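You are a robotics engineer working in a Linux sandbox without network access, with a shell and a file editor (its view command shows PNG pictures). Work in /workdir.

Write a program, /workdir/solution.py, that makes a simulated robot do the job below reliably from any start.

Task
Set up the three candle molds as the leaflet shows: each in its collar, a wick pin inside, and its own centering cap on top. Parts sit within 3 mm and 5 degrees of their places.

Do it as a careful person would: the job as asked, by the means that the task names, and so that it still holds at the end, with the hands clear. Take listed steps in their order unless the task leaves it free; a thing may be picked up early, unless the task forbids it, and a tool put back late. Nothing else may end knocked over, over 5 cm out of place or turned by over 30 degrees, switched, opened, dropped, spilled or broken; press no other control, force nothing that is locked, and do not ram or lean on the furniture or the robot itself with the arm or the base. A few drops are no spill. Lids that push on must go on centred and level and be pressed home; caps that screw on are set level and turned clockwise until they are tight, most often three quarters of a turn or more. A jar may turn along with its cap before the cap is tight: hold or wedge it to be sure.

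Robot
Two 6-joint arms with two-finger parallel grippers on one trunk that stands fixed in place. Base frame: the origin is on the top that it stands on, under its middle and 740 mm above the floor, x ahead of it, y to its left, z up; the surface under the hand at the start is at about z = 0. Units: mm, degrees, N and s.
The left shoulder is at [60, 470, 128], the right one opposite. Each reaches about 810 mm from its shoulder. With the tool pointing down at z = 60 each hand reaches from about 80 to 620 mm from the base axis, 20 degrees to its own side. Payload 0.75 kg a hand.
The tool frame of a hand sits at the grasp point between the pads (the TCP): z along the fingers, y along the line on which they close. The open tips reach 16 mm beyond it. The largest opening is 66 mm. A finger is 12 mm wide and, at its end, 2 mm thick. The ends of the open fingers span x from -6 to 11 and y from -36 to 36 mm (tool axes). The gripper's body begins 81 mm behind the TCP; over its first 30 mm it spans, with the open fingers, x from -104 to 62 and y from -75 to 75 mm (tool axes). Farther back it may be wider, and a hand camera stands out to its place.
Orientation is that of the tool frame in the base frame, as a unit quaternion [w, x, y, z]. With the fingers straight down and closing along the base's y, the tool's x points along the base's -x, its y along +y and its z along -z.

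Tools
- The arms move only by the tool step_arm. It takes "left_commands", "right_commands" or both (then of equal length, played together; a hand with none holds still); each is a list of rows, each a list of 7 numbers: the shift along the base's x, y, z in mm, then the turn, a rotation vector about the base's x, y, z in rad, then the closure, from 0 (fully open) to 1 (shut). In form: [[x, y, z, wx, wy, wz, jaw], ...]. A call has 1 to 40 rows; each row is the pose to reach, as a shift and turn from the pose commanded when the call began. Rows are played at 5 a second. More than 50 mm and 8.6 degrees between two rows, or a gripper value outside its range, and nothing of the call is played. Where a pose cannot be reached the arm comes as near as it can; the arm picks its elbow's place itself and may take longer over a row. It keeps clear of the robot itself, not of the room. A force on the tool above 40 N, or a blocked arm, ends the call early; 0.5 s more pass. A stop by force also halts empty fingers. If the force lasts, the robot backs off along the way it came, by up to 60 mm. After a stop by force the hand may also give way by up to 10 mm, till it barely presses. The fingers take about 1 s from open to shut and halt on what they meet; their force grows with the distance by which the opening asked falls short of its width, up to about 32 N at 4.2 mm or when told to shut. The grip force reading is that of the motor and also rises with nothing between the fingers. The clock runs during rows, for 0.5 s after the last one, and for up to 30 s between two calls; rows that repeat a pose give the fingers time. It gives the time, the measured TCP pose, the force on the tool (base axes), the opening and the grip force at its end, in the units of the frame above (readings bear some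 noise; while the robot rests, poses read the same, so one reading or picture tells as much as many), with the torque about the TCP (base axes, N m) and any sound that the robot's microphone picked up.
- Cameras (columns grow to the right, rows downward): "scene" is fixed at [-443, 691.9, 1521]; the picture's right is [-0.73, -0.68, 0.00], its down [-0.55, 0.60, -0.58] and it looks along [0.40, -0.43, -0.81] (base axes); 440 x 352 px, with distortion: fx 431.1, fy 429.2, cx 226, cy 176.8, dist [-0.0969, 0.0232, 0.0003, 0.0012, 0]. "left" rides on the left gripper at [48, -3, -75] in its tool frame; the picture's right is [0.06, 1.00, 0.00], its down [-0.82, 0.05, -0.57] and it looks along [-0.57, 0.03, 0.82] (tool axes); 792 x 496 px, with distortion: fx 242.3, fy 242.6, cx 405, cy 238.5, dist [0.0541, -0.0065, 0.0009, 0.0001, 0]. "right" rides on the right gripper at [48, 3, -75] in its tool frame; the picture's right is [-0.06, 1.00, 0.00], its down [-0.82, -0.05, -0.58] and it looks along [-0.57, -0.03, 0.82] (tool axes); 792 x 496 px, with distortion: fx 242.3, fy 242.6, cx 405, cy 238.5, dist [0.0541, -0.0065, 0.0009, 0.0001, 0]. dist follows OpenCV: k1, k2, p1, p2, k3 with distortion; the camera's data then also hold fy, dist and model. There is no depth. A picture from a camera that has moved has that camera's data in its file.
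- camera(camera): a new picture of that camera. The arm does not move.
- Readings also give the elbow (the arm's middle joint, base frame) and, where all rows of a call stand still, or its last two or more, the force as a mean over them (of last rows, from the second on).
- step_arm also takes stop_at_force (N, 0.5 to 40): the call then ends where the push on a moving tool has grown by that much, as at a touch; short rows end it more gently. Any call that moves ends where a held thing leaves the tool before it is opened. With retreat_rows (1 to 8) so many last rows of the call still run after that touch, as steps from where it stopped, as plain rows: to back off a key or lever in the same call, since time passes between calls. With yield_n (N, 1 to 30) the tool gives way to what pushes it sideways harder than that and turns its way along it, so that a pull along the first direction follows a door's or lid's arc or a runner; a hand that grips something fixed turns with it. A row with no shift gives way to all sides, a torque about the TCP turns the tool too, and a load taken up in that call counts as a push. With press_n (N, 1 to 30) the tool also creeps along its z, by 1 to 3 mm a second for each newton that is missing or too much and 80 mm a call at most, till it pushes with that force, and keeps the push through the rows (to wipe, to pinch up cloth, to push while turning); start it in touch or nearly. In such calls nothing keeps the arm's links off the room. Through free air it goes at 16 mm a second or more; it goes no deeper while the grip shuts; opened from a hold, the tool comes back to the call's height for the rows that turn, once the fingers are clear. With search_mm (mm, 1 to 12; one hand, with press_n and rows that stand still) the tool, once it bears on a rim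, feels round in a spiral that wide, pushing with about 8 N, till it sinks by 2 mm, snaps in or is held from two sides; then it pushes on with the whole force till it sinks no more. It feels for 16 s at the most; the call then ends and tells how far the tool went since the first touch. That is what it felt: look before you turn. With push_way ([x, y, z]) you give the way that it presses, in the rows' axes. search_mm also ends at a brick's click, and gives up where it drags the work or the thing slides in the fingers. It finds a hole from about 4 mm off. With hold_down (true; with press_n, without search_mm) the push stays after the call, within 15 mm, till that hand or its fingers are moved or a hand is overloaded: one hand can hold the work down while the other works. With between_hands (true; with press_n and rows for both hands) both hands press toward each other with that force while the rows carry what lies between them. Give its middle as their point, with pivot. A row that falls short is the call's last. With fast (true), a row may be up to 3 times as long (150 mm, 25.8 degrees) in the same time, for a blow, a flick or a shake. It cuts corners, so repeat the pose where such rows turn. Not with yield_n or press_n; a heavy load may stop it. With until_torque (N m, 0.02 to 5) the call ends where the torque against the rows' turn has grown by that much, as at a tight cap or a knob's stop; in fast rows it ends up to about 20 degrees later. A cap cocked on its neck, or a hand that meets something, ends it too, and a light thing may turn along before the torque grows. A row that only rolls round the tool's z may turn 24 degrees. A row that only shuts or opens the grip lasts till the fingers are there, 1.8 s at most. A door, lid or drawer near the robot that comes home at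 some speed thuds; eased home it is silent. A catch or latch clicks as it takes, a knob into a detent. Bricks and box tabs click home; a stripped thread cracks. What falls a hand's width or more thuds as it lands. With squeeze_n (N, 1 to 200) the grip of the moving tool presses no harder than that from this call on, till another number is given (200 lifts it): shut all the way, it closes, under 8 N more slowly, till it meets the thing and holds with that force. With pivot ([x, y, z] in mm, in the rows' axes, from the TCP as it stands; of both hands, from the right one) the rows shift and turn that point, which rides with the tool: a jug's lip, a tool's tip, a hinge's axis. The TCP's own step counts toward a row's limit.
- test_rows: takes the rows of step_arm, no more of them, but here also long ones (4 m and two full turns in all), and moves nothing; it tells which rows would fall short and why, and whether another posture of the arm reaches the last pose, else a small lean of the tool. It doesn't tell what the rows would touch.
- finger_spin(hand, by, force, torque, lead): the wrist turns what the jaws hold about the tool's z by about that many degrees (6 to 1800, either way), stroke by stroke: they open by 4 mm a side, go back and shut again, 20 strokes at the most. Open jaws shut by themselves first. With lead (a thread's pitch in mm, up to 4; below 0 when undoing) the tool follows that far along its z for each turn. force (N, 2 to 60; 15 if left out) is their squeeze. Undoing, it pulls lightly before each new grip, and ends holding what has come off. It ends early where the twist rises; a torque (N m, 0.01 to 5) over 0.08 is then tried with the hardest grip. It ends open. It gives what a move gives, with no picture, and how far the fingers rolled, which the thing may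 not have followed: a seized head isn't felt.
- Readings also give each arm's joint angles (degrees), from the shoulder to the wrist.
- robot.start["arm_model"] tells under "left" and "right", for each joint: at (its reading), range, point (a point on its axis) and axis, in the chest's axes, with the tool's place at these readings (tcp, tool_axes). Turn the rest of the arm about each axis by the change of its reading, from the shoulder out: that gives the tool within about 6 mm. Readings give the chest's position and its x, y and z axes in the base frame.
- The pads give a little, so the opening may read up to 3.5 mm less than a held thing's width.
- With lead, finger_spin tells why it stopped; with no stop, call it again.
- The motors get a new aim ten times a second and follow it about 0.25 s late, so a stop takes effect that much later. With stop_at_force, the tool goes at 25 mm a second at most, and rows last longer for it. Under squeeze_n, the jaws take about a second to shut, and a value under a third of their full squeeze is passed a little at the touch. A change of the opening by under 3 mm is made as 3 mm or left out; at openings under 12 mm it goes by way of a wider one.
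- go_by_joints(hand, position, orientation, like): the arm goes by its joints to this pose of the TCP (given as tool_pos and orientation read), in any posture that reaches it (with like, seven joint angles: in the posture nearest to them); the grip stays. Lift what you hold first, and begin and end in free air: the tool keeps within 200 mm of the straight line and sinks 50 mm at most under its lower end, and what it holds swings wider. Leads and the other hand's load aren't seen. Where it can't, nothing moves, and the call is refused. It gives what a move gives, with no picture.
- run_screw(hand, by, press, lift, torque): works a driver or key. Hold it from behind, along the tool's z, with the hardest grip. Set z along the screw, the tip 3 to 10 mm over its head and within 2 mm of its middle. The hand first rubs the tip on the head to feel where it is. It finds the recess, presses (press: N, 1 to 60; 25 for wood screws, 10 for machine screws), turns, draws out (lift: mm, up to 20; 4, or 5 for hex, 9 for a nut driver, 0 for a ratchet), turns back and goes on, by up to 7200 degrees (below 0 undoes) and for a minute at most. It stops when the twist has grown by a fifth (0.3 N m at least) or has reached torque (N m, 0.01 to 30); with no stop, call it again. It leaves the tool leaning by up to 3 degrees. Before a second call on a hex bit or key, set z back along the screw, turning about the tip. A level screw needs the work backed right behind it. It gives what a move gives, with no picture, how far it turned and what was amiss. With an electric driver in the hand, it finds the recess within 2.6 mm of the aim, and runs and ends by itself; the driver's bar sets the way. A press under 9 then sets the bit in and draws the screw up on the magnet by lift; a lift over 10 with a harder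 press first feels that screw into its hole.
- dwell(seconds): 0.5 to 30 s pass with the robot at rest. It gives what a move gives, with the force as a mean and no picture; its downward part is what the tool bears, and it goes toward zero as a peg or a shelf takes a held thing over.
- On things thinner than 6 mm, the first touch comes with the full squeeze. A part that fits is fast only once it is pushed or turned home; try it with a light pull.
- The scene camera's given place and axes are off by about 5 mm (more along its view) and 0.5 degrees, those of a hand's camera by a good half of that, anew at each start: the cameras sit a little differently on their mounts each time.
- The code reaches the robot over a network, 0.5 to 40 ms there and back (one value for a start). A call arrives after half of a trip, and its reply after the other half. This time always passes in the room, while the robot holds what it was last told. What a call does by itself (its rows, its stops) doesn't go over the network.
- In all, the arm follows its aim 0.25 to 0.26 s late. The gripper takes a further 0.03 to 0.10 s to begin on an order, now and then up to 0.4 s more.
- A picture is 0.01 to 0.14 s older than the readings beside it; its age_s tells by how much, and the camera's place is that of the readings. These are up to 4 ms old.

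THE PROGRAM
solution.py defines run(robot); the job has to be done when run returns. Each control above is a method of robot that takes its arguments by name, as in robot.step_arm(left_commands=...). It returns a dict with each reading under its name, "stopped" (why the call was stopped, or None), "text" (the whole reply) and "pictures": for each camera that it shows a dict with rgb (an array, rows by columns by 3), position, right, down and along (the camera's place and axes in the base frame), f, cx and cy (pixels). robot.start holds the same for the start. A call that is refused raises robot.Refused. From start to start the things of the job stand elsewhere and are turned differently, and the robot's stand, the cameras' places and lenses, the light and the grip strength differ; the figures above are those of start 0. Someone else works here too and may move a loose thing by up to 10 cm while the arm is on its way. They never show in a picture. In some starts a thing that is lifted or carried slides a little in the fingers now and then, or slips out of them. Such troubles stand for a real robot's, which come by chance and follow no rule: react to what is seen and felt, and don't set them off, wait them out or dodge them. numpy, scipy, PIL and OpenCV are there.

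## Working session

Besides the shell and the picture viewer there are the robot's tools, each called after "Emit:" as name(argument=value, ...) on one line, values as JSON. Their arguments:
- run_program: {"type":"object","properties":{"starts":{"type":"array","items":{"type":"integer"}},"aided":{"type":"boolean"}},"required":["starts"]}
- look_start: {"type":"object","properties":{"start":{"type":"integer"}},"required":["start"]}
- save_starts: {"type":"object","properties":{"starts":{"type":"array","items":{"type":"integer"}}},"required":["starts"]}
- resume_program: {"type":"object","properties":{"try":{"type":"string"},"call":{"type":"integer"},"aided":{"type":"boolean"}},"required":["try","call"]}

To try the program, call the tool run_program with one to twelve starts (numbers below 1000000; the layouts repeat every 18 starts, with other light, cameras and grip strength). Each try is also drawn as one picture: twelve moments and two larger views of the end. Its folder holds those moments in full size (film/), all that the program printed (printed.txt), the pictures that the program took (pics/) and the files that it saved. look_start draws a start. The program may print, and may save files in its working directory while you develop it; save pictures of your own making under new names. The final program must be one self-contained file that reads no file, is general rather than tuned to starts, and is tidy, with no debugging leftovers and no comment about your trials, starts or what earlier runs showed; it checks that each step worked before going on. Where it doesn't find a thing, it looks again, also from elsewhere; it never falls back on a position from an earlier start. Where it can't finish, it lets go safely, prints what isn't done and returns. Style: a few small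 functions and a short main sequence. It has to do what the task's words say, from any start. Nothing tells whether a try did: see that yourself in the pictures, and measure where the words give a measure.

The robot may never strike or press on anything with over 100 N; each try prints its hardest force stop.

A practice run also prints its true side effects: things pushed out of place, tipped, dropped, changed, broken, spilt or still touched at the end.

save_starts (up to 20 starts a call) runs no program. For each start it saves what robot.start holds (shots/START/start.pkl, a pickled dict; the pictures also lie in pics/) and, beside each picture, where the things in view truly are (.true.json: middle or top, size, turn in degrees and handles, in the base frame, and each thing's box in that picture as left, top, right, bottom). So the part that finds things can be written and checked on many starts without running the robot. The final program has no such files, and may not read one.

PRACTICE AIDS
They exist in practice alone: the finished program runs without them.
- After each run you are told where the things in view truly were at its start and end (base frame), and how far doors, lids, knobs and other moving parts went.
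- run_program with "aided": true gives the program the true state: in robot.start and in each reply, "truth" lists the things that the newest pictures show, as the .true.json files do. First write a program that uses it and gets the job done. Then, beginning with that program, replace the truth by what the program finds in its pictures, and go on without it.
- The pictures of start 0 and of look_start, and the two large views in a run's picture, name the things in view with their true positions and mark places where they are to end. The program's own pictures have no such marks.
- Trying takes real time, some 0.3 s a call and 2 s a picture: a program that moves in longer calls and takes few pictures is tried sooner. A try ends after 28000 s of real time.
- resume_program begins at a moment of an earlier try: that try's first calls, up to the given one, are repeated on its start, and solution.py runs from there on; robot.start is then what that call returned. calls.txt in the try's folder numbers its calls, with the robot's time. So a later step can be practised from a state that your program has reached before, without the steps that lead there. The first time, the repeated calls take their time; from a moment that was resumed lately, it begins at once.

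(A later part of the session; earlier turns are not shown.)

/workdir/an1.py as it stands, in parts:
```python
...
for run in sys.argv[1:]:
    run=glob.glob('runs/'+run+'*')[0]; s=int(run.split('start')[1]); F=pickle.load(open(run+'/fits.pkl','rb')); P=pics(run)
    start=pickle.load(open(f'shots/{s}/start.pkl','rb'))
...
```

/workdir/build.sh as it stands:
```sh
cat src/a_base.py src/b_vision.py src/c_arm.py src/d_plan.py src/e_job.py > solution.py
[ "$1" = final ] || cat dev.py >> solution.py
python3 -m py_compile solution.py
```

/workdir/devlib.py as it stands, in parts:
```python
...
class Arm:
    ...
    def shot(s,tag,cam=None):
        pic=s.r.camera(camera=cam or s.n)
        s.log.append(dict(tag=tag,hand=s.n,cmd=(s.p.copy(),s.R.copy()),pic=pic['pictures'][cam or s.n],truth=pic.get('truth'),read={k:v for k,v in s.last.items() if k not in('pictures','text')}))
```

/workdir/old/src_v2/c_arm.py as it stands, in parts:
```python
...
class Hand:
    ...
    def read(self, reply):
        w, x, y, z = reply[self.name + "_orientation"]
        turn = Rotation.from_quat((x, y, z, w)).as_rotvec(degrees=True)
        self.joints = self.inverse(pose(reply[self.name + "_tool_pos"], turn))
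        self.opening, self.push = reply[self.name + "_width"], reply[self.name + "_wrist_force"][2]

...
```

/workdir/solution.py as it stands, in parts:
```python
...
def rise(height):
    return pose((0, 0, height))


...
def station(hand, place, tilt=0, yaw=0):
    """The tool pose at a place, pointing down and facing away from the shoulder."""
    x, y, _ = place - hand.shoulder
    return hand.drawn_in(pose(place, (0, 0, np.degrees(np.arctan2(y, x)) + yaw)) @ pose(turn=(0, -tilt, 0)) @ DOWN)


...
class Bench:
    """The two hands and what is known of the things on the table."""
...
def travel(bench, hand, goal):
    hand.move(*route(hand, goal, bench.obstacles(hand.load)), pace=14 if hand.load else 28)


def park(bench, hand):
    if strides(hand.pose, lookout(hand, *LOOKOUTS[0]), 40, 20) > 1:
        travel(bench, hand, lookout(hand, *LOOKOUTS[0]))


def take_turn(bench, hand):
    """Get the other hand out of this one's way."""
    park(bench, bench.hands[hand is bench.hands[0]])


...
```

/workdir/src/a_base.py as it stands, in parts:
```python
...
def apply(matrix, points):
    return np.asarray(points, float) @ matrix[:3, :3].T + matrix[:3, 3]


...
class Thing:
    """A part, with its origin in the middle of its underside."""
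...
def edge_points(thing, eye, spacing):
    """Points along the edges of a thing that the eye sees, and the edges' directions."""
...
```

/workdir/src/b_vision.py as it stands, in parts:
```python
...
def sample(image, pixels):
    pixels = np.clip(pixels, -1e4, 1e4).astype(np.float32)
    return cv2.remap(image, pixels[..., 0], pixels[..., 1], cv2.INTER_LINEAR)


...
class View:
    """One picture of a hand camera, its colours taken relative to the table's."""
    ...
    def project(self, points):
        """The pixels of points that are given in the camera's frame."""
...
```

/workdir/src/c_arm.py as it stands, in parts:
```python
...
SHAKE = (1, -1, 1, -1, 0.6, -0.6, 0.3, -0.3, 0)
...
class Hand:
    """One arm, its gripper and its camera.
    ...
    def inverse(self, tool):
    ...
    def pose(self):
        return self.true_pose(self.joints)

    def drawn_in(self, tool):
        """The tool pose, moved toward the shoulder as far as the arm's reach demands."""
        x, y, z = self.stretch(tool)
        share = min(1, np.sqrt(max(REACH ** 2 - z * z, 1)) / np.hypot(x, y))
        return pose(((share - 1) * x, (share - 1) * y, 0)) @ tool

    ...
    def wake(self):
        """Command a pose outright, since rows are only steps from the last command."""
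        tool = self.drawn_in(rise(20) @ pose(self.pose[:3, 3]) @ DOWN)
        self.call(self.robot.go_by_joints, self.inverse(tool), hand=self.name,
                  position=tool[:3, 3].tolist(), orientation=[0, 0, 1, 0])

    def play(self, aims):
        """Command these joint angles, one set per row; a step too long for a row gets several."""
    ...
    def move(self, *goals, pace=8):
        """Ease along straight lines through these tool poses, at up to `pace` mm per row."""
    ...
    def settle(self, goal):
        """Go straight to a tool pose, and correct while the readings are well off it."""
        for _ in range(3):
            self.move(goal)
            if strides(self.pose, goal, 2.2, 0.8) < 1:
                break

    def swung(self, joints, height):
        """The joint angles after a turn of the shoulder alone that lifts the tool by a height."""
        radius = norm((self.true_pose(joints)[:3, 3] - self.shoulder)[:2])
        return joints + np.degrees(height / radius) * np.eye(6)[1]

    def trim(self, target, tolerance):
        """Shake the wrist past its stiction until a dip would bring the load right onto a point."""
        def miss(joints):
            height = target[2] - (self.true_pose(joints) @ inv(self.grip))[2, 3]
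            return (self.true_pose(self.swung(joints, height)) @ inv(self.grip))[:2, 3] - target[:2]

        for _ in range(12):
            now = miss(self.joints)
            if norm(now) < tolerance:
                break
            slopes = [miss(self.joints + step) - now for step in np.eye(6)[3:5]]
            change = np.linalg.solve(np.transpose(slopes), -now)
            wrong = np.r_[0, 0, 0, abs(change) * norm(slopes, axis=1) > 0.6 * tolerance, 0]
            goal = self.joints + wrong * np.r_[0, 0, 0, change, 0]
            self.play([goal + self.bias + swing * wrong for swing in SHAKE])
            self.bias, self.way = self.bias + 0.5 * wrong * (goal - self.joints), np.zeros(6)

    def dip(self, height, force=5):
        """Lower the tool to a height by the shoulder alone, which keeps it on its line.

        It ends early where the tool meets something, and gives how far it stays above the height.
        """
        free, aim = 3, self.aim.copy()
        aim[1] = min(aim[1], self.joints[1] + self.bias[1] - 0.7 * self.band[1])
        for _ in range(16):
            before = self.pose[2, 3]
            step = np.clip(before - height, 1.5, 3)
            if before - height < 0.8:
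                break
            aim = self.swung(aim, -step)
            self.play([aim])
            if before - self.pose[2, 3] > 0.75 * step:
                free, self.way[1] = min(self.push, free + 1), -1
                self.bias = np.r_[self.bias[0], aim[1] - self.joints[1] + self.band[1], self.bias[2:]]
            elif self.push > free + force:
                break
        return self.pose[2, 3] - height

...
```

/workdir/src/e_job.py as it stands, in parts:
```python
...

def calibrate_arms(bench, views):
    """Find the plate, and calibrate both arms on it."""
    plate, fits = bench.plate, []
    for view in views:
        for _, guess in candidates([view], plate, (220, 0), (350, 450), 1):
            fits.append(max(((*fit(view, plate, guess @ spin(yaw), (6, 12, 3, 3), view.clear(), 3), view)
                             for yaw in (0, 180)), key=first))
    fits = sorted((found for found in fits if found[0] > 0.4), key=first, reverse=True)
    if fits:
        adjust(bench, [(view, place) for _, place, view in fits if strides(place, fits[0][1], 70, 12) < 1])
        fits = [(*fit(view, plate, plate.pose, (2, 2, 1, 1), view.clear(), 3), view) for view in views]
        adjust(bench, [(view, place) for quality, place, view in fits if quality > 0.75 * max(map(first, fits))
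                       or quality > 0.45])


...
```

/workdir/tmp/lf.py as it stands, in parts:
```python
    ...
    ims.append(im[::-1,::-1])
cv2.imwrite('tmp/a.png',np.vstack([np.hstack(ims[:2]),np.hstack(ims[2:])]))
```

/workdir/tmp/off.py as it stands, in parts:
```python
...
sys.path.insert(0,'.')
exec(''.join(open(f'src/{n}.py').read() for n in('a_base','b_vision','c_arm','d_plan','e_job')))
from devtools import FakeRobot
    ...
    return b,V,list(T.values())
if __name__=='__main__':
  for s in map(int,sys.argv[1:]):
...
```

```bash
cd /workdir && grep -v '\[pic' runs/015_start1/log.txt | cut -c1-150 | head -90; grep -n 'fit plate' runs/015_start2/log.txt | cut -c1-150; grep '\[pic' runs/015_start1/log.txt | tail -1;  grep '\[pic' runs/015_start2/log.txt | tail -1
```

```text
   7.8 c6   fit fingers   q 0.81 [ 0.6 -0.7 -3.  -0.2 -0.1 -0. ]
  11.6 c8   fit fingers   q 0.88 [-1.6  3.   5.4  0.2  0.  -0. ]
  41.4 c33  CALIBRATE_ARMS
  41.4 c33    -> [245.7 -37.1   0.   -0.   -0.  -98.8] [ 1.3 -0.1 -0.1 -2.6 -1.  -0.7] [ 0.7 -0.1  0.4 -2.8 -2.4  1.7] (6s)
  67.1 c42  CALIBRATE_ARMS
  67.1 c42    -> [245.6 -36.5   0.   -0.   -0.  -98.7] [ 1.1  0.2  0.1 -2.5 -0.9 -1. ] [ 1.1 -0.1  0.2 -3.  -2.1  2. ] (7s)
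  67.1 c42  FIND_PARTS
  67.1 c42    -> round mold:[ 439. -185.   -0.] square mold:[ 293. -276.   -2.] hexagon mold:[405. -92.  -2.] pin:[123.  85.  -0.] pin:[116. 349.   0.
  67.1 c42  PLAN round mold round
  67.1 c42    -> 1.04 (0s)
  67.1 c42  PRINT PLAN round mold round 1.04 right 10.00 None
  67.1 c42  PICK right round mold [ 439.2 -185.2   -0.3]
  96.0 c45    fit round mold   q 0.46 [ 0.1  0.4 -2.6  0.3  0.2 -0.5]
  97.3 c47    fit round mold   q 0.43 [-0.1  0.5 -0.7 -0.   0.  -1.2]
  98.2 c48    settled [-0.2 -0.3  0.2  0.4 -0.1 -0.1]
  99.5 c49    settled [ 0.1  1.7 -0.2  0.1  0.4 -0.6]
 102.8 c52    fit round mold held  q 0.43 [-0.3  0.6  1.2 -0.1 -0.4 -0. ]
 102.8 c52    -> width 45.90 (23s)
 102.8 c52  INSERT right round mold round
 112.5 c55    fit round mold held  q 0.48 [-0.  -0.6  0.6 -0.2 -0.3 -0.1]
 112.5 c55    fit plate   q 0.33 [-0.   0.7 -0.3 -0.   0.1 -0. ]
 113.9 c56    settled [-1.   0.2 -0.2 -0.3  0.2 -0.2]
 113.9 c56    trim
 116.2 c57    . [ 1.4 -0.3  4.5 -0.  -0.4 -0. ] F -0.70 w 45.90
 118.6 c58    . [ 1.5  0.2  3.3  0.2 -0.4  0.2] F -0.90 w 45.90
 120.9 c59    . [ 0.6 -0.5  3.   0.2 -0.1  0.1] F 0.50 w 45.90
 123.3 c60    . [ 0.7  0.5  2.   0.4 -0.1  0.2] F -1.30 w 45.90
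 125.6 c61    . [-0.9 -2.2 -0.  -0.1  0.3  0.2] F -1.90 w 45.90
 128.0 c62    . [-0.3 -0.3 -1.3  0.4  0.2  0.2] F -1.80 w 45.90
 128.0 c62    dip
 128.7 c63    . [-1.  -1.9 -1.4  0.1  0.3  0.2] F 0.30 w 45.90
 129.4 c64    . [-0.9 -1.8 -1.8  0.1  0.3  0.2] F -1.40 w 45.90
 130.2 c65    . [-0.7 -1.6 -2.3  0.1  0.3  0.2] F -1.40 w 45.90
 130.9 c66    . [-0.  -1.2 -3.9  0.1  0.2  0.3] F -0.50 w 45.90
 130.9 c66    dip -> 0.13 F -0.50
 131.8 c67    . [ 0.7  0.5 -9.   0.2  0.1  0.3] F 0.40 w 45.90
 131.8 c67    dip
 132.6 c68    . [  0.9   0.2 -11.6  -0.1   0.1   0.2] F 6.00 w 45.90
 133.3 c69    . [  0.9   0.2 -11.6  -0.1   0.1   0.2] F 12.20 w 45.90
 133.3 c69    dip -> 3.42 F 12.20
 133.3 c69    set_jaws
 134.1 c70    . [  0.9   0.  -11.6  -0.1   0.1   0.2] F 2.70 w 45.90
 136.4 c71    . [  0.2  -1.4 -12.9  -0.3   0.3   0.2] F -0.30 w 66.00
 138.1 c73    fit round mold  round q 0.60 [ 0.6 -3.3  0.5 -2.  -0.   0.1]
 138.1 c73    -> (34s)
 138.1 c73  PLAN square mold square
 138.1 c73    -> 0.23 (0s)
 138.1 c73  PRINT PLAN square mold square 0.23 right 0.00 None
 138.1 c73  PICK right square mold [ 293.1 -275.6   -2. ]
 142.5 c75    fit square mold   q 0.68 [-0.7 -0.3 -0.3  0.5 -0.2 -0.4]
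 144.0 c77    fit square mold   q 0.62 [-0.3 -0.  -0.6 -0.   0.   0.1]
 145.1 c78    settled [-0.4  1.2 -1.3  0.2 -0.1  0. ]
 146.4 c79    settled [-0.5 -1.2 -0.2 -0.2  0.2 -0.3]
 149.7 c82    fit square mold held  q 0.54 [-0.8  0.6  0.9  0.   0.2 -0.2]
 149.7 c82    -> width 45.30 (9s)
 149.7 c82  INSERT right square mold square
 155.4 c84    fit square mold held  q 0.53 [ 0.   0.1 -0.2  0.1 -0.   0.2]
 155.4 c84    fit plate   q 0.26 [ 0.  -0.3 -1.2  0.2 -0.1  0. ]
 155.4 c84    fit plate   q 0.27 [-0.  -0.3 -1.4  0.3 -0.   0. ]
 155.4 c84    TROUBLE the plate is not where it should be
 155.4 c84  Traceback (most recent call last):
  File "solution.py", line 1103, in run
    try: _run(robot)
         ~~~~^^^^^^^
  File "solution.py", line 1041, in run
    insert(bench, hand, shape)
    ~~~~~~^^^^^^^^^^^^^^^^^^^^
  File "solution.py", line 1080, in g
    r=f(*a,**k); x=after(r,*a)
  File "solution.py", line 1013, in insert
    measure(bench, view, bench.base(kind, shape), (2, 1.5, 0.7, 1.5))
    ~~~~~~~^^^^^^^^^^^^^^^^^^^^^^^^^^^^^^^^^^^^^^^^^^^^^^^^^^^^^^^^^^
  File "solution.py", line 816, in measure
    raise Trouble(f"the {thing} is not where it should be")
<run_path>.Trouble: the plate is not where it should be

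 155.4 c84  END real 147.12
64: 147.4 c75    fit plate   q 0.69 [ 0.   0.6  0.3 -0.2  0.3 -0.1]
113: 212.1 c116   fit plate   q 0.27 [-1.3 -0.6 -1.1  0.3  0.   0.1]
114: 212.1 c116   fit plate   q 0.27 [-1.3 -0.5 -1.2  0.6  0.   0.1]
 155.4 c84    [pic 27 right ]
 212.1 c116   [pic 32 right ]
```

```bash
cd /workdir && cat > show.py <<'EOF'
"""show.py RUNPREFIX n1 n2 ... [-c] [-r] : overlays of logged fits (-c: crop+zoom near the fingers, -r raw)"""
import sys,glob,pickle,json
exec(''.join(open(f'src/{n}.py').read() for n in('a_base','b_vision','c_arm')))
def pics(run):
    fs=sorted([f for f in glob.glob(run+'/pics/*.png') if not f.split('/')[-1].startswith('000_')],key=lambda f:int(f.split('/')[-1].split('_')[0]))
    return [None]+fs
def load(f):
    s=json.load(open(f[:-4]+'.json')); s['rgb']=cv2.imread(f)[:,:,::-1].copy(); return s
class FH:
    def __init__(s,e): s.joints=None; s.opening=e['opening']; s.eye=e['eye']; s.T=e['cam']@inv(e['eye']); s.load=None
    def true_pose(s,j): return s.T
def mask_of(e): return cv2.imdecode(e['mask'],0).astype(np.float32)
def thing_of(e): return Thing(e['kind'],e['shape'],e['out'][1],e['seat'])
if __name__=='__main__':
    crop='-c' in sys.argv; raw='-r' in sys.argv; k=2 if crop else 1; ims=[]
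    for a in sys.argv[1:]:
        if a[0]=='-': continue
        if '_' in a: run=glob.glob('runs/'+a)[0]; F=pickle.load(open(run+'/fits.pkl','rb')); P=pics(run); continue
        n=int(a); shot=load(P[n]); im=cv2.resize(shot['rgb'][:,:,::-1],None,fx=k,fy=k,interpolation=cv2.INTER_CUBIC)
        for e in F:
            if e['n']==n and not raw and e['ctx']!='calibrate_arms':
                v=View(FH(e),shot); C=inv(v.pose)@e['out'][1]; m=mask_of(e)
                u=v.project(apply(C,edge_points(thing_of(e),inv(C)[:3,3],2)[0])); u=u[sample(m,u[None])[0]>.5]
                for q in (u+.5)*k-.5: cv2.circle(im,tuple(np.rint(q*16).astype(int)),8,(255,0,255) if e['held'] else (0,255,0),-1,cv2.LINE_AA,4)
        if crop: im=im[60:560,560:1060]
        im=im[::-1,::-1].copy(); cv2.putText(im,str(n),(5,25),0,0.8,(0,0,255),2); ims.append(im)
    w=min(len(ims),3 if crop else 2)
    ims+=[ims[0]*0]*(-len(ims)%w)
    cv2.imwrite('tmp/a.png',np.vstack([np.hstack(ims[i:i+w]) for i in range(0,len(ims),w)]))
EOF
python3 show.py 015_start1 22 27 015_start2 32 015_start1 23; sed -n 60,100p runs/015_start2/log.txt | cut -c1-110
```

```text
 142.6 c73    -> width 46.00 (15s)
 142.6 c73  INSERT left round mold round
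 147.4 c75    [pic 27 left ]
 147.4 c75    fit round mold held  q 0.64 [-0.3  0.1  0.1  0.   0.2  0.2]
 147.4 c75    fit plate   q 0.69 [ 0.   0.6  0.3 -0.2  0.3 -0.1]
 148.9 c76    settled [-1.  -0.1 -1.2  0.4  0.3  0. ]
 148.9 c76    trim
 151.3 c77    . [ 1.9 -0.5  4.6 -0.6 -0.4  0.4] F 0.10 w 46.00
 153.6 c78    . [ 1.6 -1.   4.5 -0.7 -0.1  0.6] F -0.90 w 46.00
 155.9 c79    . [ 1.8 -1.1  4.3 -0.9 -0.2  0.9] F -0.50 w 46.00
 158.2 c80    . [ 0.3 -0.   2.7 -0.8  0.   1. ] F -1.30 w 46.00
 160.6 c81    . [ 0.7  0.7  1.9 -0.8  0.   1. ] F -0.20 w 46.00
 162.9 c82    . [ 0.1  1.2  1.3 -1.   0.3  1.3] F -0.60 w 46.00
 165.2 c83    . [-0.8  2.  -0.5 -1.1  0.5  1.7] F -1.60 w 46.00
 167.5 c84    . [-0.2  1.  -0.9 -1.5  0.4  1.8] F -2.00 w 46.00
 169.8 c85    . [ 0.1  2.  -1.  -1.4  0.5  1.8] F -0.70 w 46.00
 172.2 c86    . [ 0.3  1.1 -1.  -1.8  0.6  2.1] F -1.30 w 46.00
 174.5 c87    . [-0.6  1.7 -1.4 -1.8  1.   2.3] F -0.20 w 46.00
 176.8 c88    . [ 0.4  0.8 -1.2 -2.   0.8  2.5] F -2.30 w 46.00
 176.8 c88    dip
 177.5 c89    . [-0.1  1.5 -3.  -2.   0.8  2.5] F 1.10 w 46.00
 178.2 c90    . [-0.4  1.5 -3.1 -2.1  0.9  2.5] F 0.20 w 46.00
 179.0 c91    . [-0.4  1.5 -3.1 -2.1  0.9  2.5] F 1.90 w 46.00
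 179.7 c92    . [-0.4  1.4 -3.2 -2.1  0.9  2.5] F 3.00 w 46.00
 179.7 c92    dip -> 0.80 F 3.00
 180.8 c93    . [-1.   0.5 -8.7 -0.5  0.4  0.2] F -1.00 w 46.00
 180.8 c93    dip
 181.5 c94    . [ -1.4   1.3 -11.5  -0.    0.4  -0.3] F -0.20 w 46.00
 182.2 c95    . [ -1.1   0.9 -12.7   0.4   0.6  -0.2] F 3.50 w 46.00
 182.9 c96    . [ -1.    0.8 -12.8   0.4   0.6  -0.2] F 5.90 w 46.00
 182.9 c96    dip -> 2.19 F 5.90
 182.9 c96    set_jaws
 183.7 c97    . [ -0.9   0.7 -12.8   0.4   0.6  -0.2] F -0.60 w 46.00
 186.0 c98    . [ -0.8   0.8 -12.7   0.4   0.6  -0.3] F -0.40 w 66.00
 187.7 c100   [pic 28 left ]
 187.7 c100   fit round mold  round q 0.66 [ 0.3  2.7 -0.2  2.  -0.4  0.1]
 187.7 c100   -> (38s)
 187.7 c100 PLAN square mold square
 187.7 c100   -> 2.37 (0s)
 187.7 c100 PRINT PLAN square mold square 2.37 right 10.00 None
 187.7 c100 PICK right square mold [421.9 -57.9  -1.9]
```

View /workdir/tmp/a.png

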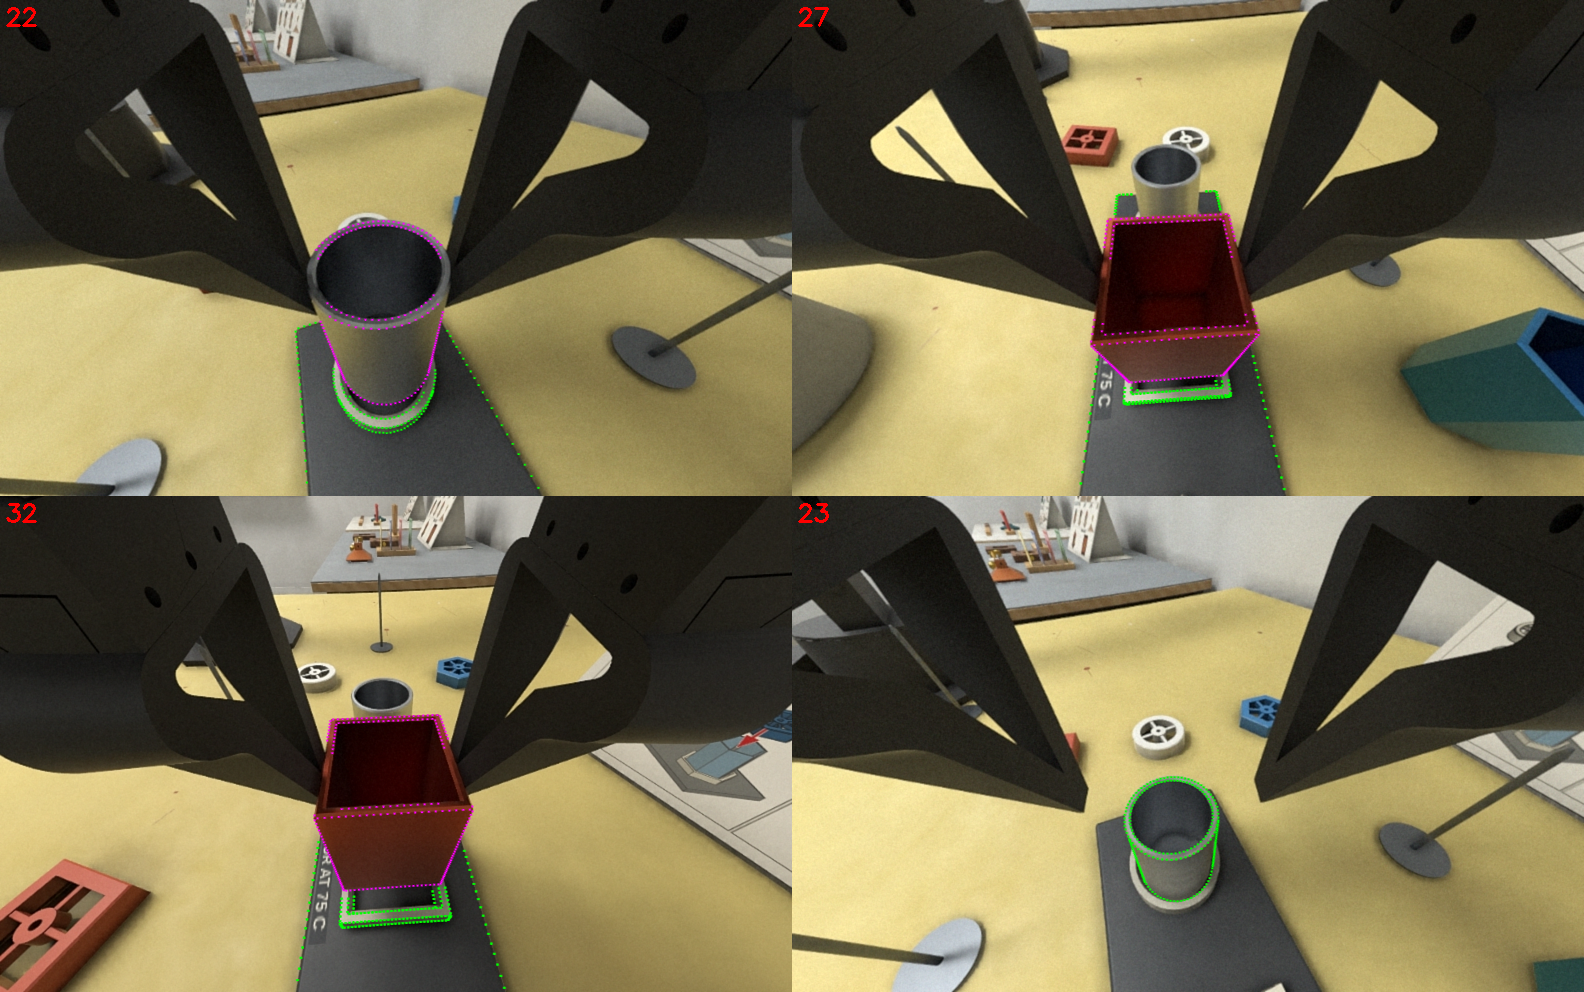

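```bash
cd /workdir && python3 - <<'EOF'
s=open('src/c_arm.py').read()
a=s.index('        for _ in range(12):\n            now = miss'); b=s.index('    def dip(')
s=s[:a]+'''        rest = self.joints + self.bias
        for _ in range(12):
            now = miss(self.joints)
            if norm(now) < tolerance:
                break
            slopes = [miss(self.joints + step) - now for step in np.eye(6)[3:5]]
            change = np.linalg.solve(np.transpose(slopes), -now)
            wrong = np.r_[0, 0, 0, abs(change) * norm(slopes, axis=1) > 0.6 * tolerance, 0]
            goal = self.joints + wrong * np.r_[0, 0, 0, change, 0]
            rest = np.where(wrong, goal + self.bias, rest)
            self.play([rest + swing * wrong for swing in SHAKE])
            self.bias, self.way = self.bias + 0.4 * wrong * (goal - self.joints), np.zeros(6)

'''+s[b:]
open('src/c_arm.py','w').write(s)
EOF
cat > tmp/exp6.py <<'EOF'

import pickle
LOG=open('log.txt','w')
def print(*a): LOG.write(' '.join(map(str,a))+'\n'); LOG.flush()
def run(robot):
    np.set_printoptions(suppress=True, precision=2, linewidth=200)
    b=Bench(robot); rng=np.random.default_rng(0); rec=[]
    for h in b.hands: h.wake(); h.move(h.drawn_in(rise(270-h.pose[2,3])@h.pose),pace=25)
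    for h in b.hands: park(b,h)
    call=Hand.call; T=[None]; tag=['']
    def c(h,control,aim,**k):
        call(h,control,aim,**k); rec.append((h.name,tag[0],h.aim.copy(),h.joints.copy(),h.bias.copy(),h.band.copy(),h.way.copy()))
        if T[0] is not None:
            j=h.swung(h.joints,T[0][2]-(h.pose@inv(h.grip))[2,3]); m=(h.true_pose(j)@inv(h.grip))[:2,3]-T[0][:2]
            print(tag[0],m,round((h.pose@inv(h.grip))[2,3]-T[0][2],1),'aim-q',h.aim-h.joints,'dq',h.joints-J[0]); J[0]=h.joints
    Hand.call=c; J=[None]
    for h in b.hands:
        take_turn(b,h)
        for x,y,tilt in((200,50,0),(300,-40,10),(150,150,0),(250,200,0)):
            T[0]=None; tag[0]='go'; travel(b,h,station(h,np.array([300,300*h.side,170])))
            tool=station(h,np.array([x,y*h.side,150]),tilt,rng.uniform(-40,40)); h.grip=inv(rise(-60)@pose(tool[:3,3]))@tool
            h.move(rise(20)@tool,pace=14); T[0]=tool[:3,3]-(0,0,60); J[0]=h.joints; print('--',h.name,x,y,'bias',h.bias,'band',h.band)
            tag[0]='settle'; h.settle(h.true_pose(h.swung(h.inverse(tool),6)))
            tag[0]='trim'; h.trim(T[0],.5); tag[0]='dip'; h.dip(tool[2,3]-8)
        T[0]=None
    pickle.dump(rec,open('rec.pkl','wb'))
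EOF
sh build.sh final; cat tmp/exp6.py >> solution.py
```

```text
(no output)
```

Emit:
run_program(starts=[1,2], aided=true)

```text
start 1: the program ran to its end; ended at 174 s after 102 calls; force stops 0; side effects: none; picture: runs/016_start1/film.png
truly, at the start (base frame, mm): pouring plate middle [240.0, -35.0, 11.0], turned -99.0 degrees; round mold middle [433.0, -184.0, 33.0], turned -48.0 degrees; wick pin middle [410.0, -3.0, 51.0], turned -151.0 degrees; round centering cap middle [301.0, 190.0, 8.0], turned -90.0 degrees; square mold middle [286.0, -274.0, 33.0], turned -5.0 degrees; wick pin middle [113.0, 351.0, 51.0], turned -124.0 degrees; square centering cap middle [190.0, 214.0, 8.0], turned -108.0 degrees; hexagon mold middle [397.0, -91.0, 33.0], turned 144.0 degrees; wick pin middle [119.0, 85.0, 51.0], turned 92.0 degrees; hexagon centering cap middle [424.0, 162.0, 8.0], turned -9.0 degrees; leaflet middle [620.0, -107.0, 133.0], turned -100.0 degrees
truly, at the end (base frame, mm): pouring plate middle [240.0, -35.0, 11.0], turned -99.0 degrees; round mold middle [433.0, -184.0, 33.0], turned -48.0 degrees; wick pin middle [410.0, -3.0, 51.0], turned -151.0 degrees; round centering cap middle [301.0, 190.0, 8.0], turned -90.0 degrees; square mold middle [286.0, -274.0, 33.0], turned -5.0 degrees; wick pin middle [113.0, 351.0, 51.0], turned -124.0 degrees; square centering cap middle [190.0, 214.0, 8.0], turned -108.0 degrees; hexagon mold middle [397.0, -91.0, 33.0], turned 144.0 degrees; wick pin middle [119.0, 85.0, 51.0], turned 92.0 degrees; hexagon centering cap middle [424.0, 162.0, 8.0], turned -9.0 degrees; leaflet middle [620.0, -107.0, 133.0], turned -100.0 degrees

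start 2: the program ran to its end; ended at 254 s after 139 calls; force stops 0; side effects: none; picture: runs/016_start2/film.png
truly, at the start (base frame, mm): pouring plate middle [306.0, 58.0, 11.0], turned -89.0 degrees; round mold middle [340.0, -349.0, 33.0], turned 130.0 degrees; wick pin middle [176.0, 188.0, 51.0], turned 164.0 degrees; round centering cap middle [218.0, 313.0, 8.0], turned -155.0 degrees; square mold middle [419.0, -57.0, 33.0], turned -130.0 degrees; wick pin middle [311.0, 420.0, 51.0], turned -117.0 degrees; square centering cap middle [119.0, 41.0, 8.0], turned 160.0 degrees; hexagon mold middle [299.0, -212.0, 33.0], turned 172.0 degrees; wick pin middle [210.0, -152.0, 51.0], turned 174.0 degrees; hexagon centering cap middle [412.0, 312.0, 8.0], turned 137.0 degrees; leaflet middle [638.0, 41.0, 133.0], turned -70.0 degrees
truly, at the end (base frame, mm): pouring plate middle [306.0, 58.0, 11.0], turned -89.0 degrees; round mold middle [340.0, -349.0, 33.0], turned 130.0 degrees; wick pin middle [176.0, 188.0, 51.0], turned 164.0 degrees; round centering cap middle [218.0, 313.0, 8.0], turned -155.0 degrees; square mold middle [419.0, -57.0, 33.0], turned -130.0 degrees; wick pin middle [311.0, 420.0, 51.0], turned -117.0 degrees; square centering cap middle [119.0, 41.0, 8.0], turned 160.0 degrees; hexagon mold middle [299.0, -212.0, 33.0], turned 172.0 degrees; wick pin middle [210.0, -152.0, 51.0], turned 174.0 degrees; hexagon centering cap middle [412.0, 312.0, 8.0], turned 137.0 degrees; leaflet middle [638.0, 41.0, 133.0], turned -70.0 degrees
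```

```bash
cd /workdir && cat runs/016_start2/log.txt | tr -s ' ' | cut -c1-130
```

```text
-- left 200 50 bias [ 0.08 1.16 -0.31 0. -0.46 0.26] band [0.17 1.06 0.41 0.2 0.34 0.25]
settle [ 0.56 -2.32] 5.7 aim-q [ 0.23 2.38 0.27 -0.12 -0.46 0.27] dq [ 0.47 0.46 3.16 -0.2 -4.56 0.8 ]
trim [ 0.62 -0.86] 5.6 aim-q [ 0. 1.14 -0.4 0.04 0.21 0.1 ] dq [0.06 0.12 0.2 0.01 0.09 0. ]
trim [ 0.01 -0.48] 5.9 aim-q [ 0.02 1.1 -0.39 0.06 0.04 0.1 ] dq [-0.02 0.04 -0. -0.08 0.13 -0. ]
dip [ 0.74 -0.26] 5.6 aim-q [ 0.06 0.16 -0.35 -0.19 -0. 0.19] dq [-0.05 -0.07 -0.04 0.25 0.04 -0.08]
dip [ 0.27 -0.83] 1.8 aim-q [-0.03 0.35 -0.22 0.1 -0.06 0.05] dq [ 0.09 -0.58 -0.14 -0.29 0.06 0.14]
dip [ 0.34 -0.88] -1.7 aim-q [ 0.03 0.38 -0.27 -0.01 0.01 0.13] dq [-0.06 -0.42 0.05 0.11 -0.07 -0.07]
dip [ 0.87 -1.33] -4.4 aim-q [-0.1 0.45 -0.11 0.13 -0.03 0.08] dq [ 0.13 -0.45 -0.16 -0.14 0.04 0.05]
dip [ 0.84 -0.69] -8.8 aim-q [-0.09 0.58 -0.19 0.09 -0.08 0.09] dq [-0. -0.52 0.08 0.05 0.05 -0.01]
-- left 300 -40 bias [ 0.04 1.43 -0.59 -0.12 -0.02 0.03] band [0.16 1.12 0.47 0.17 0.23 0.17]
settle [-1.07 -0.02] 3.8 aim-q [-0.17 2.87 0.06 0.02 -0.51 0.03] dq [-0.49 1.57 4.01 -0.38 -3.59 0.17]
settle [0.52 0.37] 4.6 aim-q [-0.2 2.85 -0.23 0.29 -0.28 0.12] dq [-0.02 0.34 0.48 0.39 -0.48 -0.09]
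trim [ 1.35 -0.55] 6.8 aim-q [-0.01 1.64 -0.35 -0.12 -0.06 -0.09] dq [-0.02 -0.02 -0.42 0.12 0.08 0.12]
trim [0.59 0.06] 5.9 aim-q [-0.01 1.63 -0.52 -0.09 0.22 -0.09] dq [-0. 0.01 0.17 -0.09 0.05 0. ]
trim [-0.74 0.05] 4.5 aim-q [ 0.03 1.62 -0.79 0.05 0.33 0.02] dq [-0.04 0.01 0.27 -0.18 -0.11 -0.11]
trim [ 0.73 -0.88] 4.0 aim-q [ 0.02 1.48 -1.18 -0.03 0.69 0.06] dq [ 0.01 0.14 0.39 0.18 -0.66 -0.04]
trim [ 1.11 -0.37] 4.5 aim-q [ 0.01 1.47 -1.09 -0.11 0.44 -0.11] dq [ 0.01 0.01 -0.09 0.09 0.14 0.17]
trim [-0.34 -0.61] 8.0 aim-q [ 0.08 1.55 -0.27 -0.05 -0.22 -0.07] dq [-0.08 -0.09 -0.82 -0.14 0.79 -0.04]
trim [0.51 1.38] 8.4 aim-q [-0.01 1.41 -0.41 -0.06 0.03 -0.08] dq [0.09 0.14 0.14 0.16 0.2 0.01]
trim [-0.13 -0.49] 8.0 aim-q [ 0.01 1.5 -0.37 0. 0.15 -0.07] dq [-0.02 -0.09 -0.04 -0.27 -0.28 -0. ]
trim [-0.74 2.08] 7.6 aim-q [ 0.01 1.46 -0.45 -0.1 -0.31 -0.05] dq [-0.01 0.04 0.08 0.15 0.51 -0.02]
trim [ 0.07 -0.15] 7.1 aim-q [ 0.02 1.45 -0.62 -0.05 0.12 -0.06] dq [-0.01 0.01 0.17 -0.04 -0.67 0.02]
dip [0.07 0.06] 7.1 aim-q [ 0.01 0.41 -0.71 -0.05 0.17 -0.08] dq [ 0.01 0.06 0.1 -0. -0.04 0.01]
dip [ 0.72 -0.05] 4.3 aim-q [ 0.02 0.52 -0.47 -0.18 0.04 -0.07] dq [-0. -0.42 -0.25 0.13 0.12 -0. ]
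dip [0.13 0.48] 1.2 aim-q [ 0.02 0.52 -0.48 -0.11 -0.11 -0.08] dq [ 0. -0.3 0.02 -0.07 0.15 0.01]
dip [0.14 0.38] 1.1 aim-q [ 0.02 0.24 -0.46 -0.11 -0.11 -0.07] dq [-0. -0.03 -0.03 0. 0. -0. ]
dip [-0.09 0.1 ] -3.6 aim-q [ 0.02 0.45 -0.39 -0.04 -0.14 -0.17] dq [-0. -0.52 -0.07 -0.07 0.03 0.1 ]
dip [ 0.71 -0.03] -4.0 aim-q [-0.04 0.28 -0.24 -0.04 -0.16 -0.07] dq [ 0.07 -0.13 -0.15 0. 0.02 -0.1 ]
dip [ 0.51 -0.23] -6.4 aim-q [-0.06 0.2 -0.27 0.04 -0.11 -0.1 ] dq [ 0.01 -0.23 0.03 -0.09 -0.05 0.02]
dip [0.79 0.05] -9.0 aim-q [-0.06 0.11 -0.63 -0.02 0.16 -0.05] dq [ 0.01 -0.07 0.36 0.07 -0.27 -0.05]
-- left 150 150 bias [-0.22 1.24 -0.33 -0.04 -0.16 -0.23] band [0.16 1.22 0.53 0.15 0.31 0.17]
settle [-0.92 -0.16] 10.1 aim-q [-0.25 1.77 0.21 -0.16 -0.52 -0.17] dq [-0.25 1.44 2.74 -0.21 -3.91 0.11]
settle [-0.72 -1.06] 4.5 aim-q [ 0.08 -0.12 0. 0.03 -0.11 -0.1 ] dq [ 0.14 -0.79 0.21 -0.19 -0.45 -0.07]
trim [-0.6 0.88] 3.9 aim-q [-0.02 0.88 -0.39 -0.02 0.08 -0.04] dq [-0.06 -0.04 0.07 0.22 0.33 -0.18]
trim [ 0.49 -0.23] 4.1 aim-q [ 0.02 0.89 -0.35 -0.17 0.19 0.06] dq [-0.04 -0.01 -0.04 0.23 -0.25 -0.1 ]
trim [-0.29 -0.35] 4.6 aim-q [ 0.04 0.91 -0.22 -0.02 0.08 0.14] dq [-0.02 -0.03 -0.13 -0.15 0.18 -0.08]
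dip [-0.29 0.09] 3.3 aim-q [ 0.05 -0.18 -0.28 -0.06 0.05 0.15] dq [-0.01 -0.17 0.06 0.04 0.02 -0.02]
dip [-0.08 0.2 ] -0.6 aim-q [ 0. 0.01 -0.24 -0.05 -0. 0.11] dq [ 0.04 -0.71 -0.04 -0.01 0.06 0.05]
dip [-0.37 0.16] -3.2 aim-q [ 0.02 -0.04 -0.23 -0.01 -0.03 0.12] dq [-0.02 -0.46 -0.01 -0.04 0.02 -0.01]
dip [-0.09 0.05] -6.8 aim-q [ 0. 0.09 -0.19 -0.04 -0.03 0.11] dq [ 0.02 -0.65 -0.04 0.03 0. 0.01]
dip [-0.33 0.16] -7.5 aim-q [ 0.01 -0.08 -0.24 -0. -0.01 0.17] dq [-0.01 -0.08 0.05 -0.04 -0.02 -0.06]
-- left 250 200 bias [-0.01 1.25 0.31 -0.06 0.1 0.35] band [0.17 0.96 0.54 0.14 0.33 0.17]
settle [-2.61 2.27] 5.0 aim-q [-0.11 1.8 0.19 -0.08 -0.2 0.21] dq [-0.09 1.48 4.65 -0.24 -3.21 0.62]
settle [-0.48 -0.38] 5.2 aim-q [-0.11 0.08 -0.69 0.19 0.07 -0.35] dq [ 0. -0.33 -0.41 0.05 -0.27 -0.09]
trim [0.26 1.43] 5.0 aim-q [-0.09 1.05 -0.19 0.02 -0.23 0.05] dq [ 0.15 -0.12 -0.1 0.19 0.35 -0.15]
trim [-1.06 0.7 ] 4.2 aim-q [-0.01 1.02 -0.38 0.05 0.1 0.15] dq [-0.08 0.03 0.2 -0.23 -0.2 -0.1 ]
trim [0.37 0.87] 4.7 aim-q [-0.2 0.94 -0.37 0.13 -0.01 -0.04] dq [ 0.2 0.08 -0.01 0.03 -0.14 0.19]
trim [-0.14 -0.69] 4.9 aim-q [-0.05 1.01 -0.26 -0. 0.04 0.08] dq [-0.15 -0.06 -0.11 -0.1 -0.08 -0.13]
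trim [-0.54 -0.47] 5.2 aim-q [-0.03 1.02 -0.19 0.18 -0.01 0.19] dq [-0.02 -0.01 -0.07 -0.02 0.18 -0.1 ]
trim [-0.28 0.04] 5.6 aim-q [-0.03 0.97 -0.16 0.15 -0.1 0.14] dq [ 0. 0.05 -0.03 0.12 0.09 0.05]
dip [0.25 0.3 ] 5.1 aim-q [-0.13 -0.15 -0.23 0.15 -0.01 0.03] dq [ 0.1 -0.03 0.06 -0. -0.09 0.1 ]
dip [0.97 1.08] 2.5 aim-q [-0.19 -0.14 -0.13 -0. -0.17 0.01] dq [ 0.06 -0.53 -0.09 0.15 0.16 0.02]
dip [1.31 0.63] -0.8 aim-q [-0.13 -0.26 -0.33 -0.09 0.19 0.09] dq [-0.06 -0.4 0.2 0.09 -0.36 -0.09]
dip [-0.03 0.57] -5.3 aim-q [-0.04 -0.02 -0.36 0.05 0.07 0.15] dq [-0.09 -0.75 0.03 -0.13 0.12 -0.06]
dip [0.33 0.74] -6.9 aim-q [-0.05 -0.13 -0.27 -0.02 -0.02 0.15] dq [ 0.02 -0.36 -0.09 0.07 0.09 -0. ]
dip [0.19 0.63] -8.7 aim-q [-0.04 -0.24 -0.45 -0.01 0.2 0.17] dq [-0.02 -0.15 0.18 -0.02 -0.22 -0.01]
-- right 200 50 bias [ 0.02 1.11 -0. 0.03 -0.19 0.14] band [0.17 0.95 0.81 0.2 0.45 0.25]
settle [-1.44 -0.81] 0.3 aim-q [ 0.06 2.54 0.42 -0.05 -0.5 -0.03] dq [ 0.13 -0.08 4.1 -0.12 -3.88 -0.17]
settle [ 0.26 -0.03] 8.3 aim-q [-0.21 2.38 -0.73 0.38 0.1 -0.18] dq [-0.18 0.64 -0.59 -0. 0.36 0.15]
settle [1.02 3.94] 11.4 aim-q [-0.05 2.06 -0.64 0.05 0.01 0.02] dq [-0.21 0.33 -0.09 0.49 -0.78 -0.12]
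trim [-0.17 -1.76] 11.6 aim-q [ 0.1 1.22 -0.15 0.02 -0.21 0.36] dq [ 0.04 0.06 0.02 -0.23 1.25 -0.08]
trim [0.56 0.19] 11.5 aim-q [ 0.06 1.21 -0.18 -0.04 0.12 0.31] dq [ 0.03 0.01 0.03 -0.08 -0.49 0.04]
trim [-0.59 -0.58] 11.3 aim-q [ 0. 1.19 -0.25 -0.12 -0.03 0.27] dq [0.06 0.03 0.07 0.09 0.16 0.05]
trim [0.94 0.01] 11.3 aim-q [ 0.03 1.15 -0.31 0.03 0.15 0.25] dq [-0.02 0.04 0.06 -0.24 -0.29 0.01]
trim [ 0.65 -0.19] 11.4 aim-q [ 0.03 1.19 -0.23 0.08 -0.01 0.26] dq [ 0. -0.04 -0.08 0.05 0.14 -0.01]
trim [-0.41 -0.2 ] 11.5 aim-q [-0.02 1.17 -0.24 -0.01 -0.08 0.08] dq [0.04 0.02 0.01 0.15 0.07 0.18]
dip [-0.76 0.26] 10.3 aim-q [ 0.01 0.24 -0.27 -0.16 0.03 0.12] dq [-0.03 -0.13 0.03 0.15 -0.11 -0.05]
dip [-0.54 0.17] 6.6 aim-q [-0. 0.27 -0.37 -0.08 0.13 0.1 ] dq [ 0.01 -0.41 0.1 -0.08 -0.11 0.02]
dip [-0.25 1. ] 3.9 aim-q [-0.01 0.32 -0.24 -0.07 0.19 0.09] dq [ 0.01 -0.44 -0.13 -0.01 -0.05 0.01]
dip [-0.44 0.49] 1.8 aim-q [ 0.07 0.13 -0.34 -0.21 0.17 0.19] dq [-0.08 -0.2 0.1 0.14 0.01 -0.1 ]
dip [-0.28 0.32] -2.3 aim-q [ 0.02 0.28 -0.33 -0.07 0.15 0.12] dq [ 0.05 -0.53 -0.01 -0.14 0.03 0.07]
dip [-0.6 0.2] -5.8 aim-q [ 0.02 0.32 -0.38 -0.15 0.15 0.14] dq [-0.01 -0.42 0.05 0.08 -0. -0.02]
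dip [-0.48 0.25] -6.3 aim-q [ 0.04 0.05 -0.44 -0.15 0.23 0.15] dq [-0.01 -0.02 0.06 -0. -0.09 -0.01]
dip [-0.58 0.32] -8.7 aim-q [ 0.01 0.11 -0.5 -0.13 0.31 0.13] dq [ 0.02 -0.27 0.06 -0.01 -0.07 0.02]
-- right 300 -40 bias [-0.02 1.45 -0.39 0.05 0.03 -0.08] band [0.19 1.11 0.61 0.25 0.14 0.25]
settle [ 0.23 -2.03] 2.9 aim-q [ 0.28 3.18 0.81 -0.21 -0.99 0.02] dq [ 0.11 1.67 4.63 -0.21 -3.35 -0.55]
settle [-0.7 -0.41] 5.9 aim-q [ 0.15 2.58 -0.29 0.01 -0.21 0.32] dq [ 0.26 1.22 1.7 -0.22 -1.67 0.55]
trim [1. 1.11] 12.5 aim-q [ 0.01 1.06 -0.27 0.03 -0.14 0.05] dq [-0.05 0.2 -0.83 -0.09 0.21 0.09]
trim [-0.21 -0.57] 9.1 aim-q [-0. 1.26 -0.5 0.08 0.13 -0.04] dq [ 0.01 -0.2 0.22 0.05 0.27 0.09]
trim [ 0.64 -0.7 ] 9.3 aim-q [ 0.06 1.04 -0.88 0.12 0.33 0.05] dq [-0.06 0.22 0.38 -0.04 -0.37 -0.09]
trim [-0.02 1.06] 11.2 aim-q [-0.01 1.12 -0.41 0.09 0.01 0.04] dq [ 0.07 -0.08 -0.47 0.16 0.1 0. ]
trim [-0.29 0.09] 11.2 aim-q [-0.02 1.18 -0.28 0.02 0.01 -0.07] dq [ 0.01 -0.05 -0.13 -0.07 0.32 0.11]
dip [-0.51 -0.15] 10.0 aim-q [ 0.05 0.16 -0.28 -0.16 -0.07 0. ] dq [-0.07 -0.12 0. 0.18 0.08 -0.07]
dip [-1.11 -1.39] 2.8 aim-q [ 0.04 0.3 -0.79 -0.12 0.04 -0.04] dq [ 0.01 -0.44 0.5 -0.03 -0.11 0.04]
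dip [-0.07 -0.88] 2.4 aim-q [ 0.02 -0.16 -1.17 0.07 0.57 -0.03] dq [ 0.02 0.16 0.38 -0.2 -0.52 -0.02]
dip [-0.42 -0.64] -2.9 aim-q [ 0.05 0.79 0.16 -0.07 -0.52 -0.06] dq [-0.02 -1.26 -1.33 0.14 1.09 0.03]
dip [0.16 0.59] -3.7 aim-q [ 0.02 0.57 0.13 -0.01 -0.19 -0.07] dq [ 0.03 -0.08 0.03 -0.06 -0.33 0.01]
-- right 150 150 bias [ 0.04 1.55 0.13 -0.27 -0.35 0.09] band [0.19 1.31 0.81 0.26 0.44 0.19]
settle [ 1.56 -1.91] 7.4 aim-q [-0.08 1.92 0.14 -0.16 -0.15 -0.09] dq [-0.32 2.03 4.26 -0.95 -4.5 -0.03]
settle [0.51 0.92] 4.4 aim-q [-0.05 0.07 -1.09 0.03 0.71 -0.02] dq [-0.03 -1.09 -0.65 0.45 0.23 -0.07]
trim [0.68 0.03] 4.9 aim-q [ 0.1 1.12 -0.28 -0.01 0.14 0.25] dq [-0.02 -0.1 -0.21 -0.07 0.43 -0.16]
trim [ 0.77 -0.95] 5.0 aim-q [ 0.13 1.08 -0.31 0.11 -0.04 0.2 ] dq [-0.03 0.04 0.02 -0.04 0.17 0.05]
trim [-0.52 -1.43] 5.2 aim-q [ 0.04 1.08 -0.26 0.1 -0.13 -0.02] dq [ 0.1 -0.01 -0.05 0.13 0.23 0.22]
trim [0.08 0.65] 5.4 aim-q [-0. 1.05 -0.26 0.16 0.25 -0.08] dq [ 0.04 0.03 0. -0.06 -0.48 0.06]
trim [-0.62 -0.69] 5.3 aim-q [-0.04 1. -0.34 0.13 0.08 -0.1 ] dq [0.03 0.06 0.08 0.03 0.23 0.02]
trim [ 0.06 -1.09] 5.4 aim-q [ 0.02 1.01 -0.31 0.04 -0.14 0.09] dq [-0.06 -0.01 -0.03 -0.1 0.08 -0.19]
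trim [0.44 0.51] 5.7 aim-q [-0.06 1.01 -0.25 0.21 0.09 -0.02] dq [ 0.08 -0. -0.06 -0.1 -0.29 0.11]
trim [-0.61 0.71] 5.8 aim-q [-0.05 0.96 -0.28 -0.05 0.2 -0.02] dq [-0.02 0.05 0.03 0.26 -0.02 0. ]
trim [0.06 0.8 ] 5.8 aim-q [-0.06 0.98 -0.26 0.09 0.26 0.08] dq [ 0.02 -0.02 -0.02 -0.16 -0.03 -0.1 ]
trim [-0.45 -0.37] 6.0 aim-q [-0.07 0.96 -0.25 0.06 0.05 0.08] dq [ 0.01 0.03 -0.01 0.03 0.29 0. ]
trim [-0.03 -0.18] 6.0 aim-q [ 0.07 0.96 -0.25 -0.08 0.08 0.08] dq [-0.14 -0. -0. 0.1 -0.06 -0. ]
dip [-0.38 -0.58] 3.7 aim-q [ 0.02 0.16 -0.33 -0.07 0.07 0.04] dq [ 0.04 -0.32 0.08 -0.01 0.01 0.05]
dip [-0.15 -0.4 ] 2.2 aim-q [ 0.03 -0.14 -0.38 -0.03 0.18 0.03] dq [-0. -0.22 0.05 -0.04 -0.11 0.01]
dip [-0.72 -0.82] -2.3 aim-q [-0.01 0.14 -0.35 -0.09 0.03 0.17] dq [ 0.04 -0.8 -0.02 0.05 0.15 -0.14]
dip [-0.36 -0.88] -4.4 aim-q [ 0.05 0.04 -0.3 -0.08 -0.03 0.15] dq [-0.06 -0.41 -0.05 -0.01 0.06 0.02]
dip [-0.51 -0.76] -6.5 aim-q [-0.04 -0.14 -0.33 -0.01 0.02 0.05] dq [ 0.08 -0.34 0.03 -0.07 -0.05 0.1 ]
dip [-0.54 -0.77] -8.3 aim-q [-0.02 -0.13 -0.38 -0.04 0.08 0.15] dq [-0.02 -0.26 0.06 0.03 -0.06 -0.1 ]
-- right 250 200 bias [ 0.1 1.02 -0.33 0.03 -0.15 -0.15] band [0.16 0.95 0.59 0.11 0.36 0.19]
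settle [-0.48 1.11] 6.1 aim-q [ 0.15 1.72 -0. -0.08 -0.05 -0.05] dq [ 0.16 0.9 3.46 0.05 -4.26 -0.43]
trim [ 0.45 -0.28] 6.5 aim-q [ 0.12 0.88 -0.4 -0.02 0.03 0.12] dq [-0.13 -0.02 -0.11 -0.19 0.26 0.01]
trim [-0.58 0.18] 7.0 aim-q [-0.08 0.82 -0.36 0.14 -0.06 -0.07] dq [ 0.2 0.05 -0.04 -0. 0.09 0.2 ]
trim [-0.49 0.16] 7.2 aim-q [-0.06 0.83 -0.32 -0.07 -0.1 -0.13] dq [-0.01 -0. -0.04 -0. 0.04 0.05]
trim [ 0.72 -0.25] 7.0 aim-q [ 0.13 0.81 -0.38 -0.07 0.05 0.12] dq [-0.19 0.02 0.06 -0.03 -0.15 -0.25]
trim [ 0.71 -0.16] 7.1 aim-q [ 0.11 0.82 -0.35 0.15 0.03 -0.05] dq [ 0.01 -0.01 -0.03 -0. 0.02 0.17]
trim [-0.14 0.72] 7.3 aim-q [ 0.08 0.79 -0.34 -0.03 0.06 0.13] dq [ 0.04 0.02 -0.01 0.23 -0.04 -0.18]
trim [-0.54 0.64] 7.4 aim-q [ 0.06 0.83 -0.28 -0.14 0.08 0.05] dq [ 0.02 -0.03 -0.06 0.04 0.14 0.08]
trim [ 0.6 -0.28] 7.4 aim-q [ 0.11 0.78 -0.33 0.03 0.12 -0.06] dq [-0.05 0.05 0.06 -0.26 -0.04 0.11]
trim [0.05 0.31] 7.4 aim-q [ 0.15 0.75 -0.37 -0.1 0.2 0.04] dq [-0.04 0.03 0.03 0.23 -0.08 -0.1 ]
dip [0.05 0.56] 5.3 aim-q [ 0.12 0.13 -0.33 -0.09 0.2 0.01] dq [ 0.03 -0.4 -0.04 -0. 0. 0.03]
dip [-0.23 0.61] 2.7 aim-q [ 0.01 0.08 -0.3 -0.01 0.14 -0.12] dq [ 0.1 -0.47 -0.03 -0.08 0.06 0.13]
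dip [-0.06 0.5 ] 1.2 aim-q [ 0.02 -0.18 -0.3 0.02 0.15 -0.12] dq [-0.01 -0.26 0. -0.04 -0.01 0. ]
dip [0.48 0.22] -3.3 aim-q [ 0.04 0.08 -0.31 0.14 0.17 -0.13] dq [-0.02 -0.78 0. -0.12 -0.02 0.01]
dip [ 0.45 -0.01] -5.7 aim-q [ 0.08 -0.02 -0.3 0.1 0.11 -0.08] dq [-0.04 -0.42 -0.01 0.04 0.06 -0.05]
dip [0.32 0.02] -8.5 aim-q [ 0.01 0.08 -0.29 0.18 0.09 -0.18] dq [ 0.08 -0.5 -0.01 -0.08 0.02 0.1 ]
```

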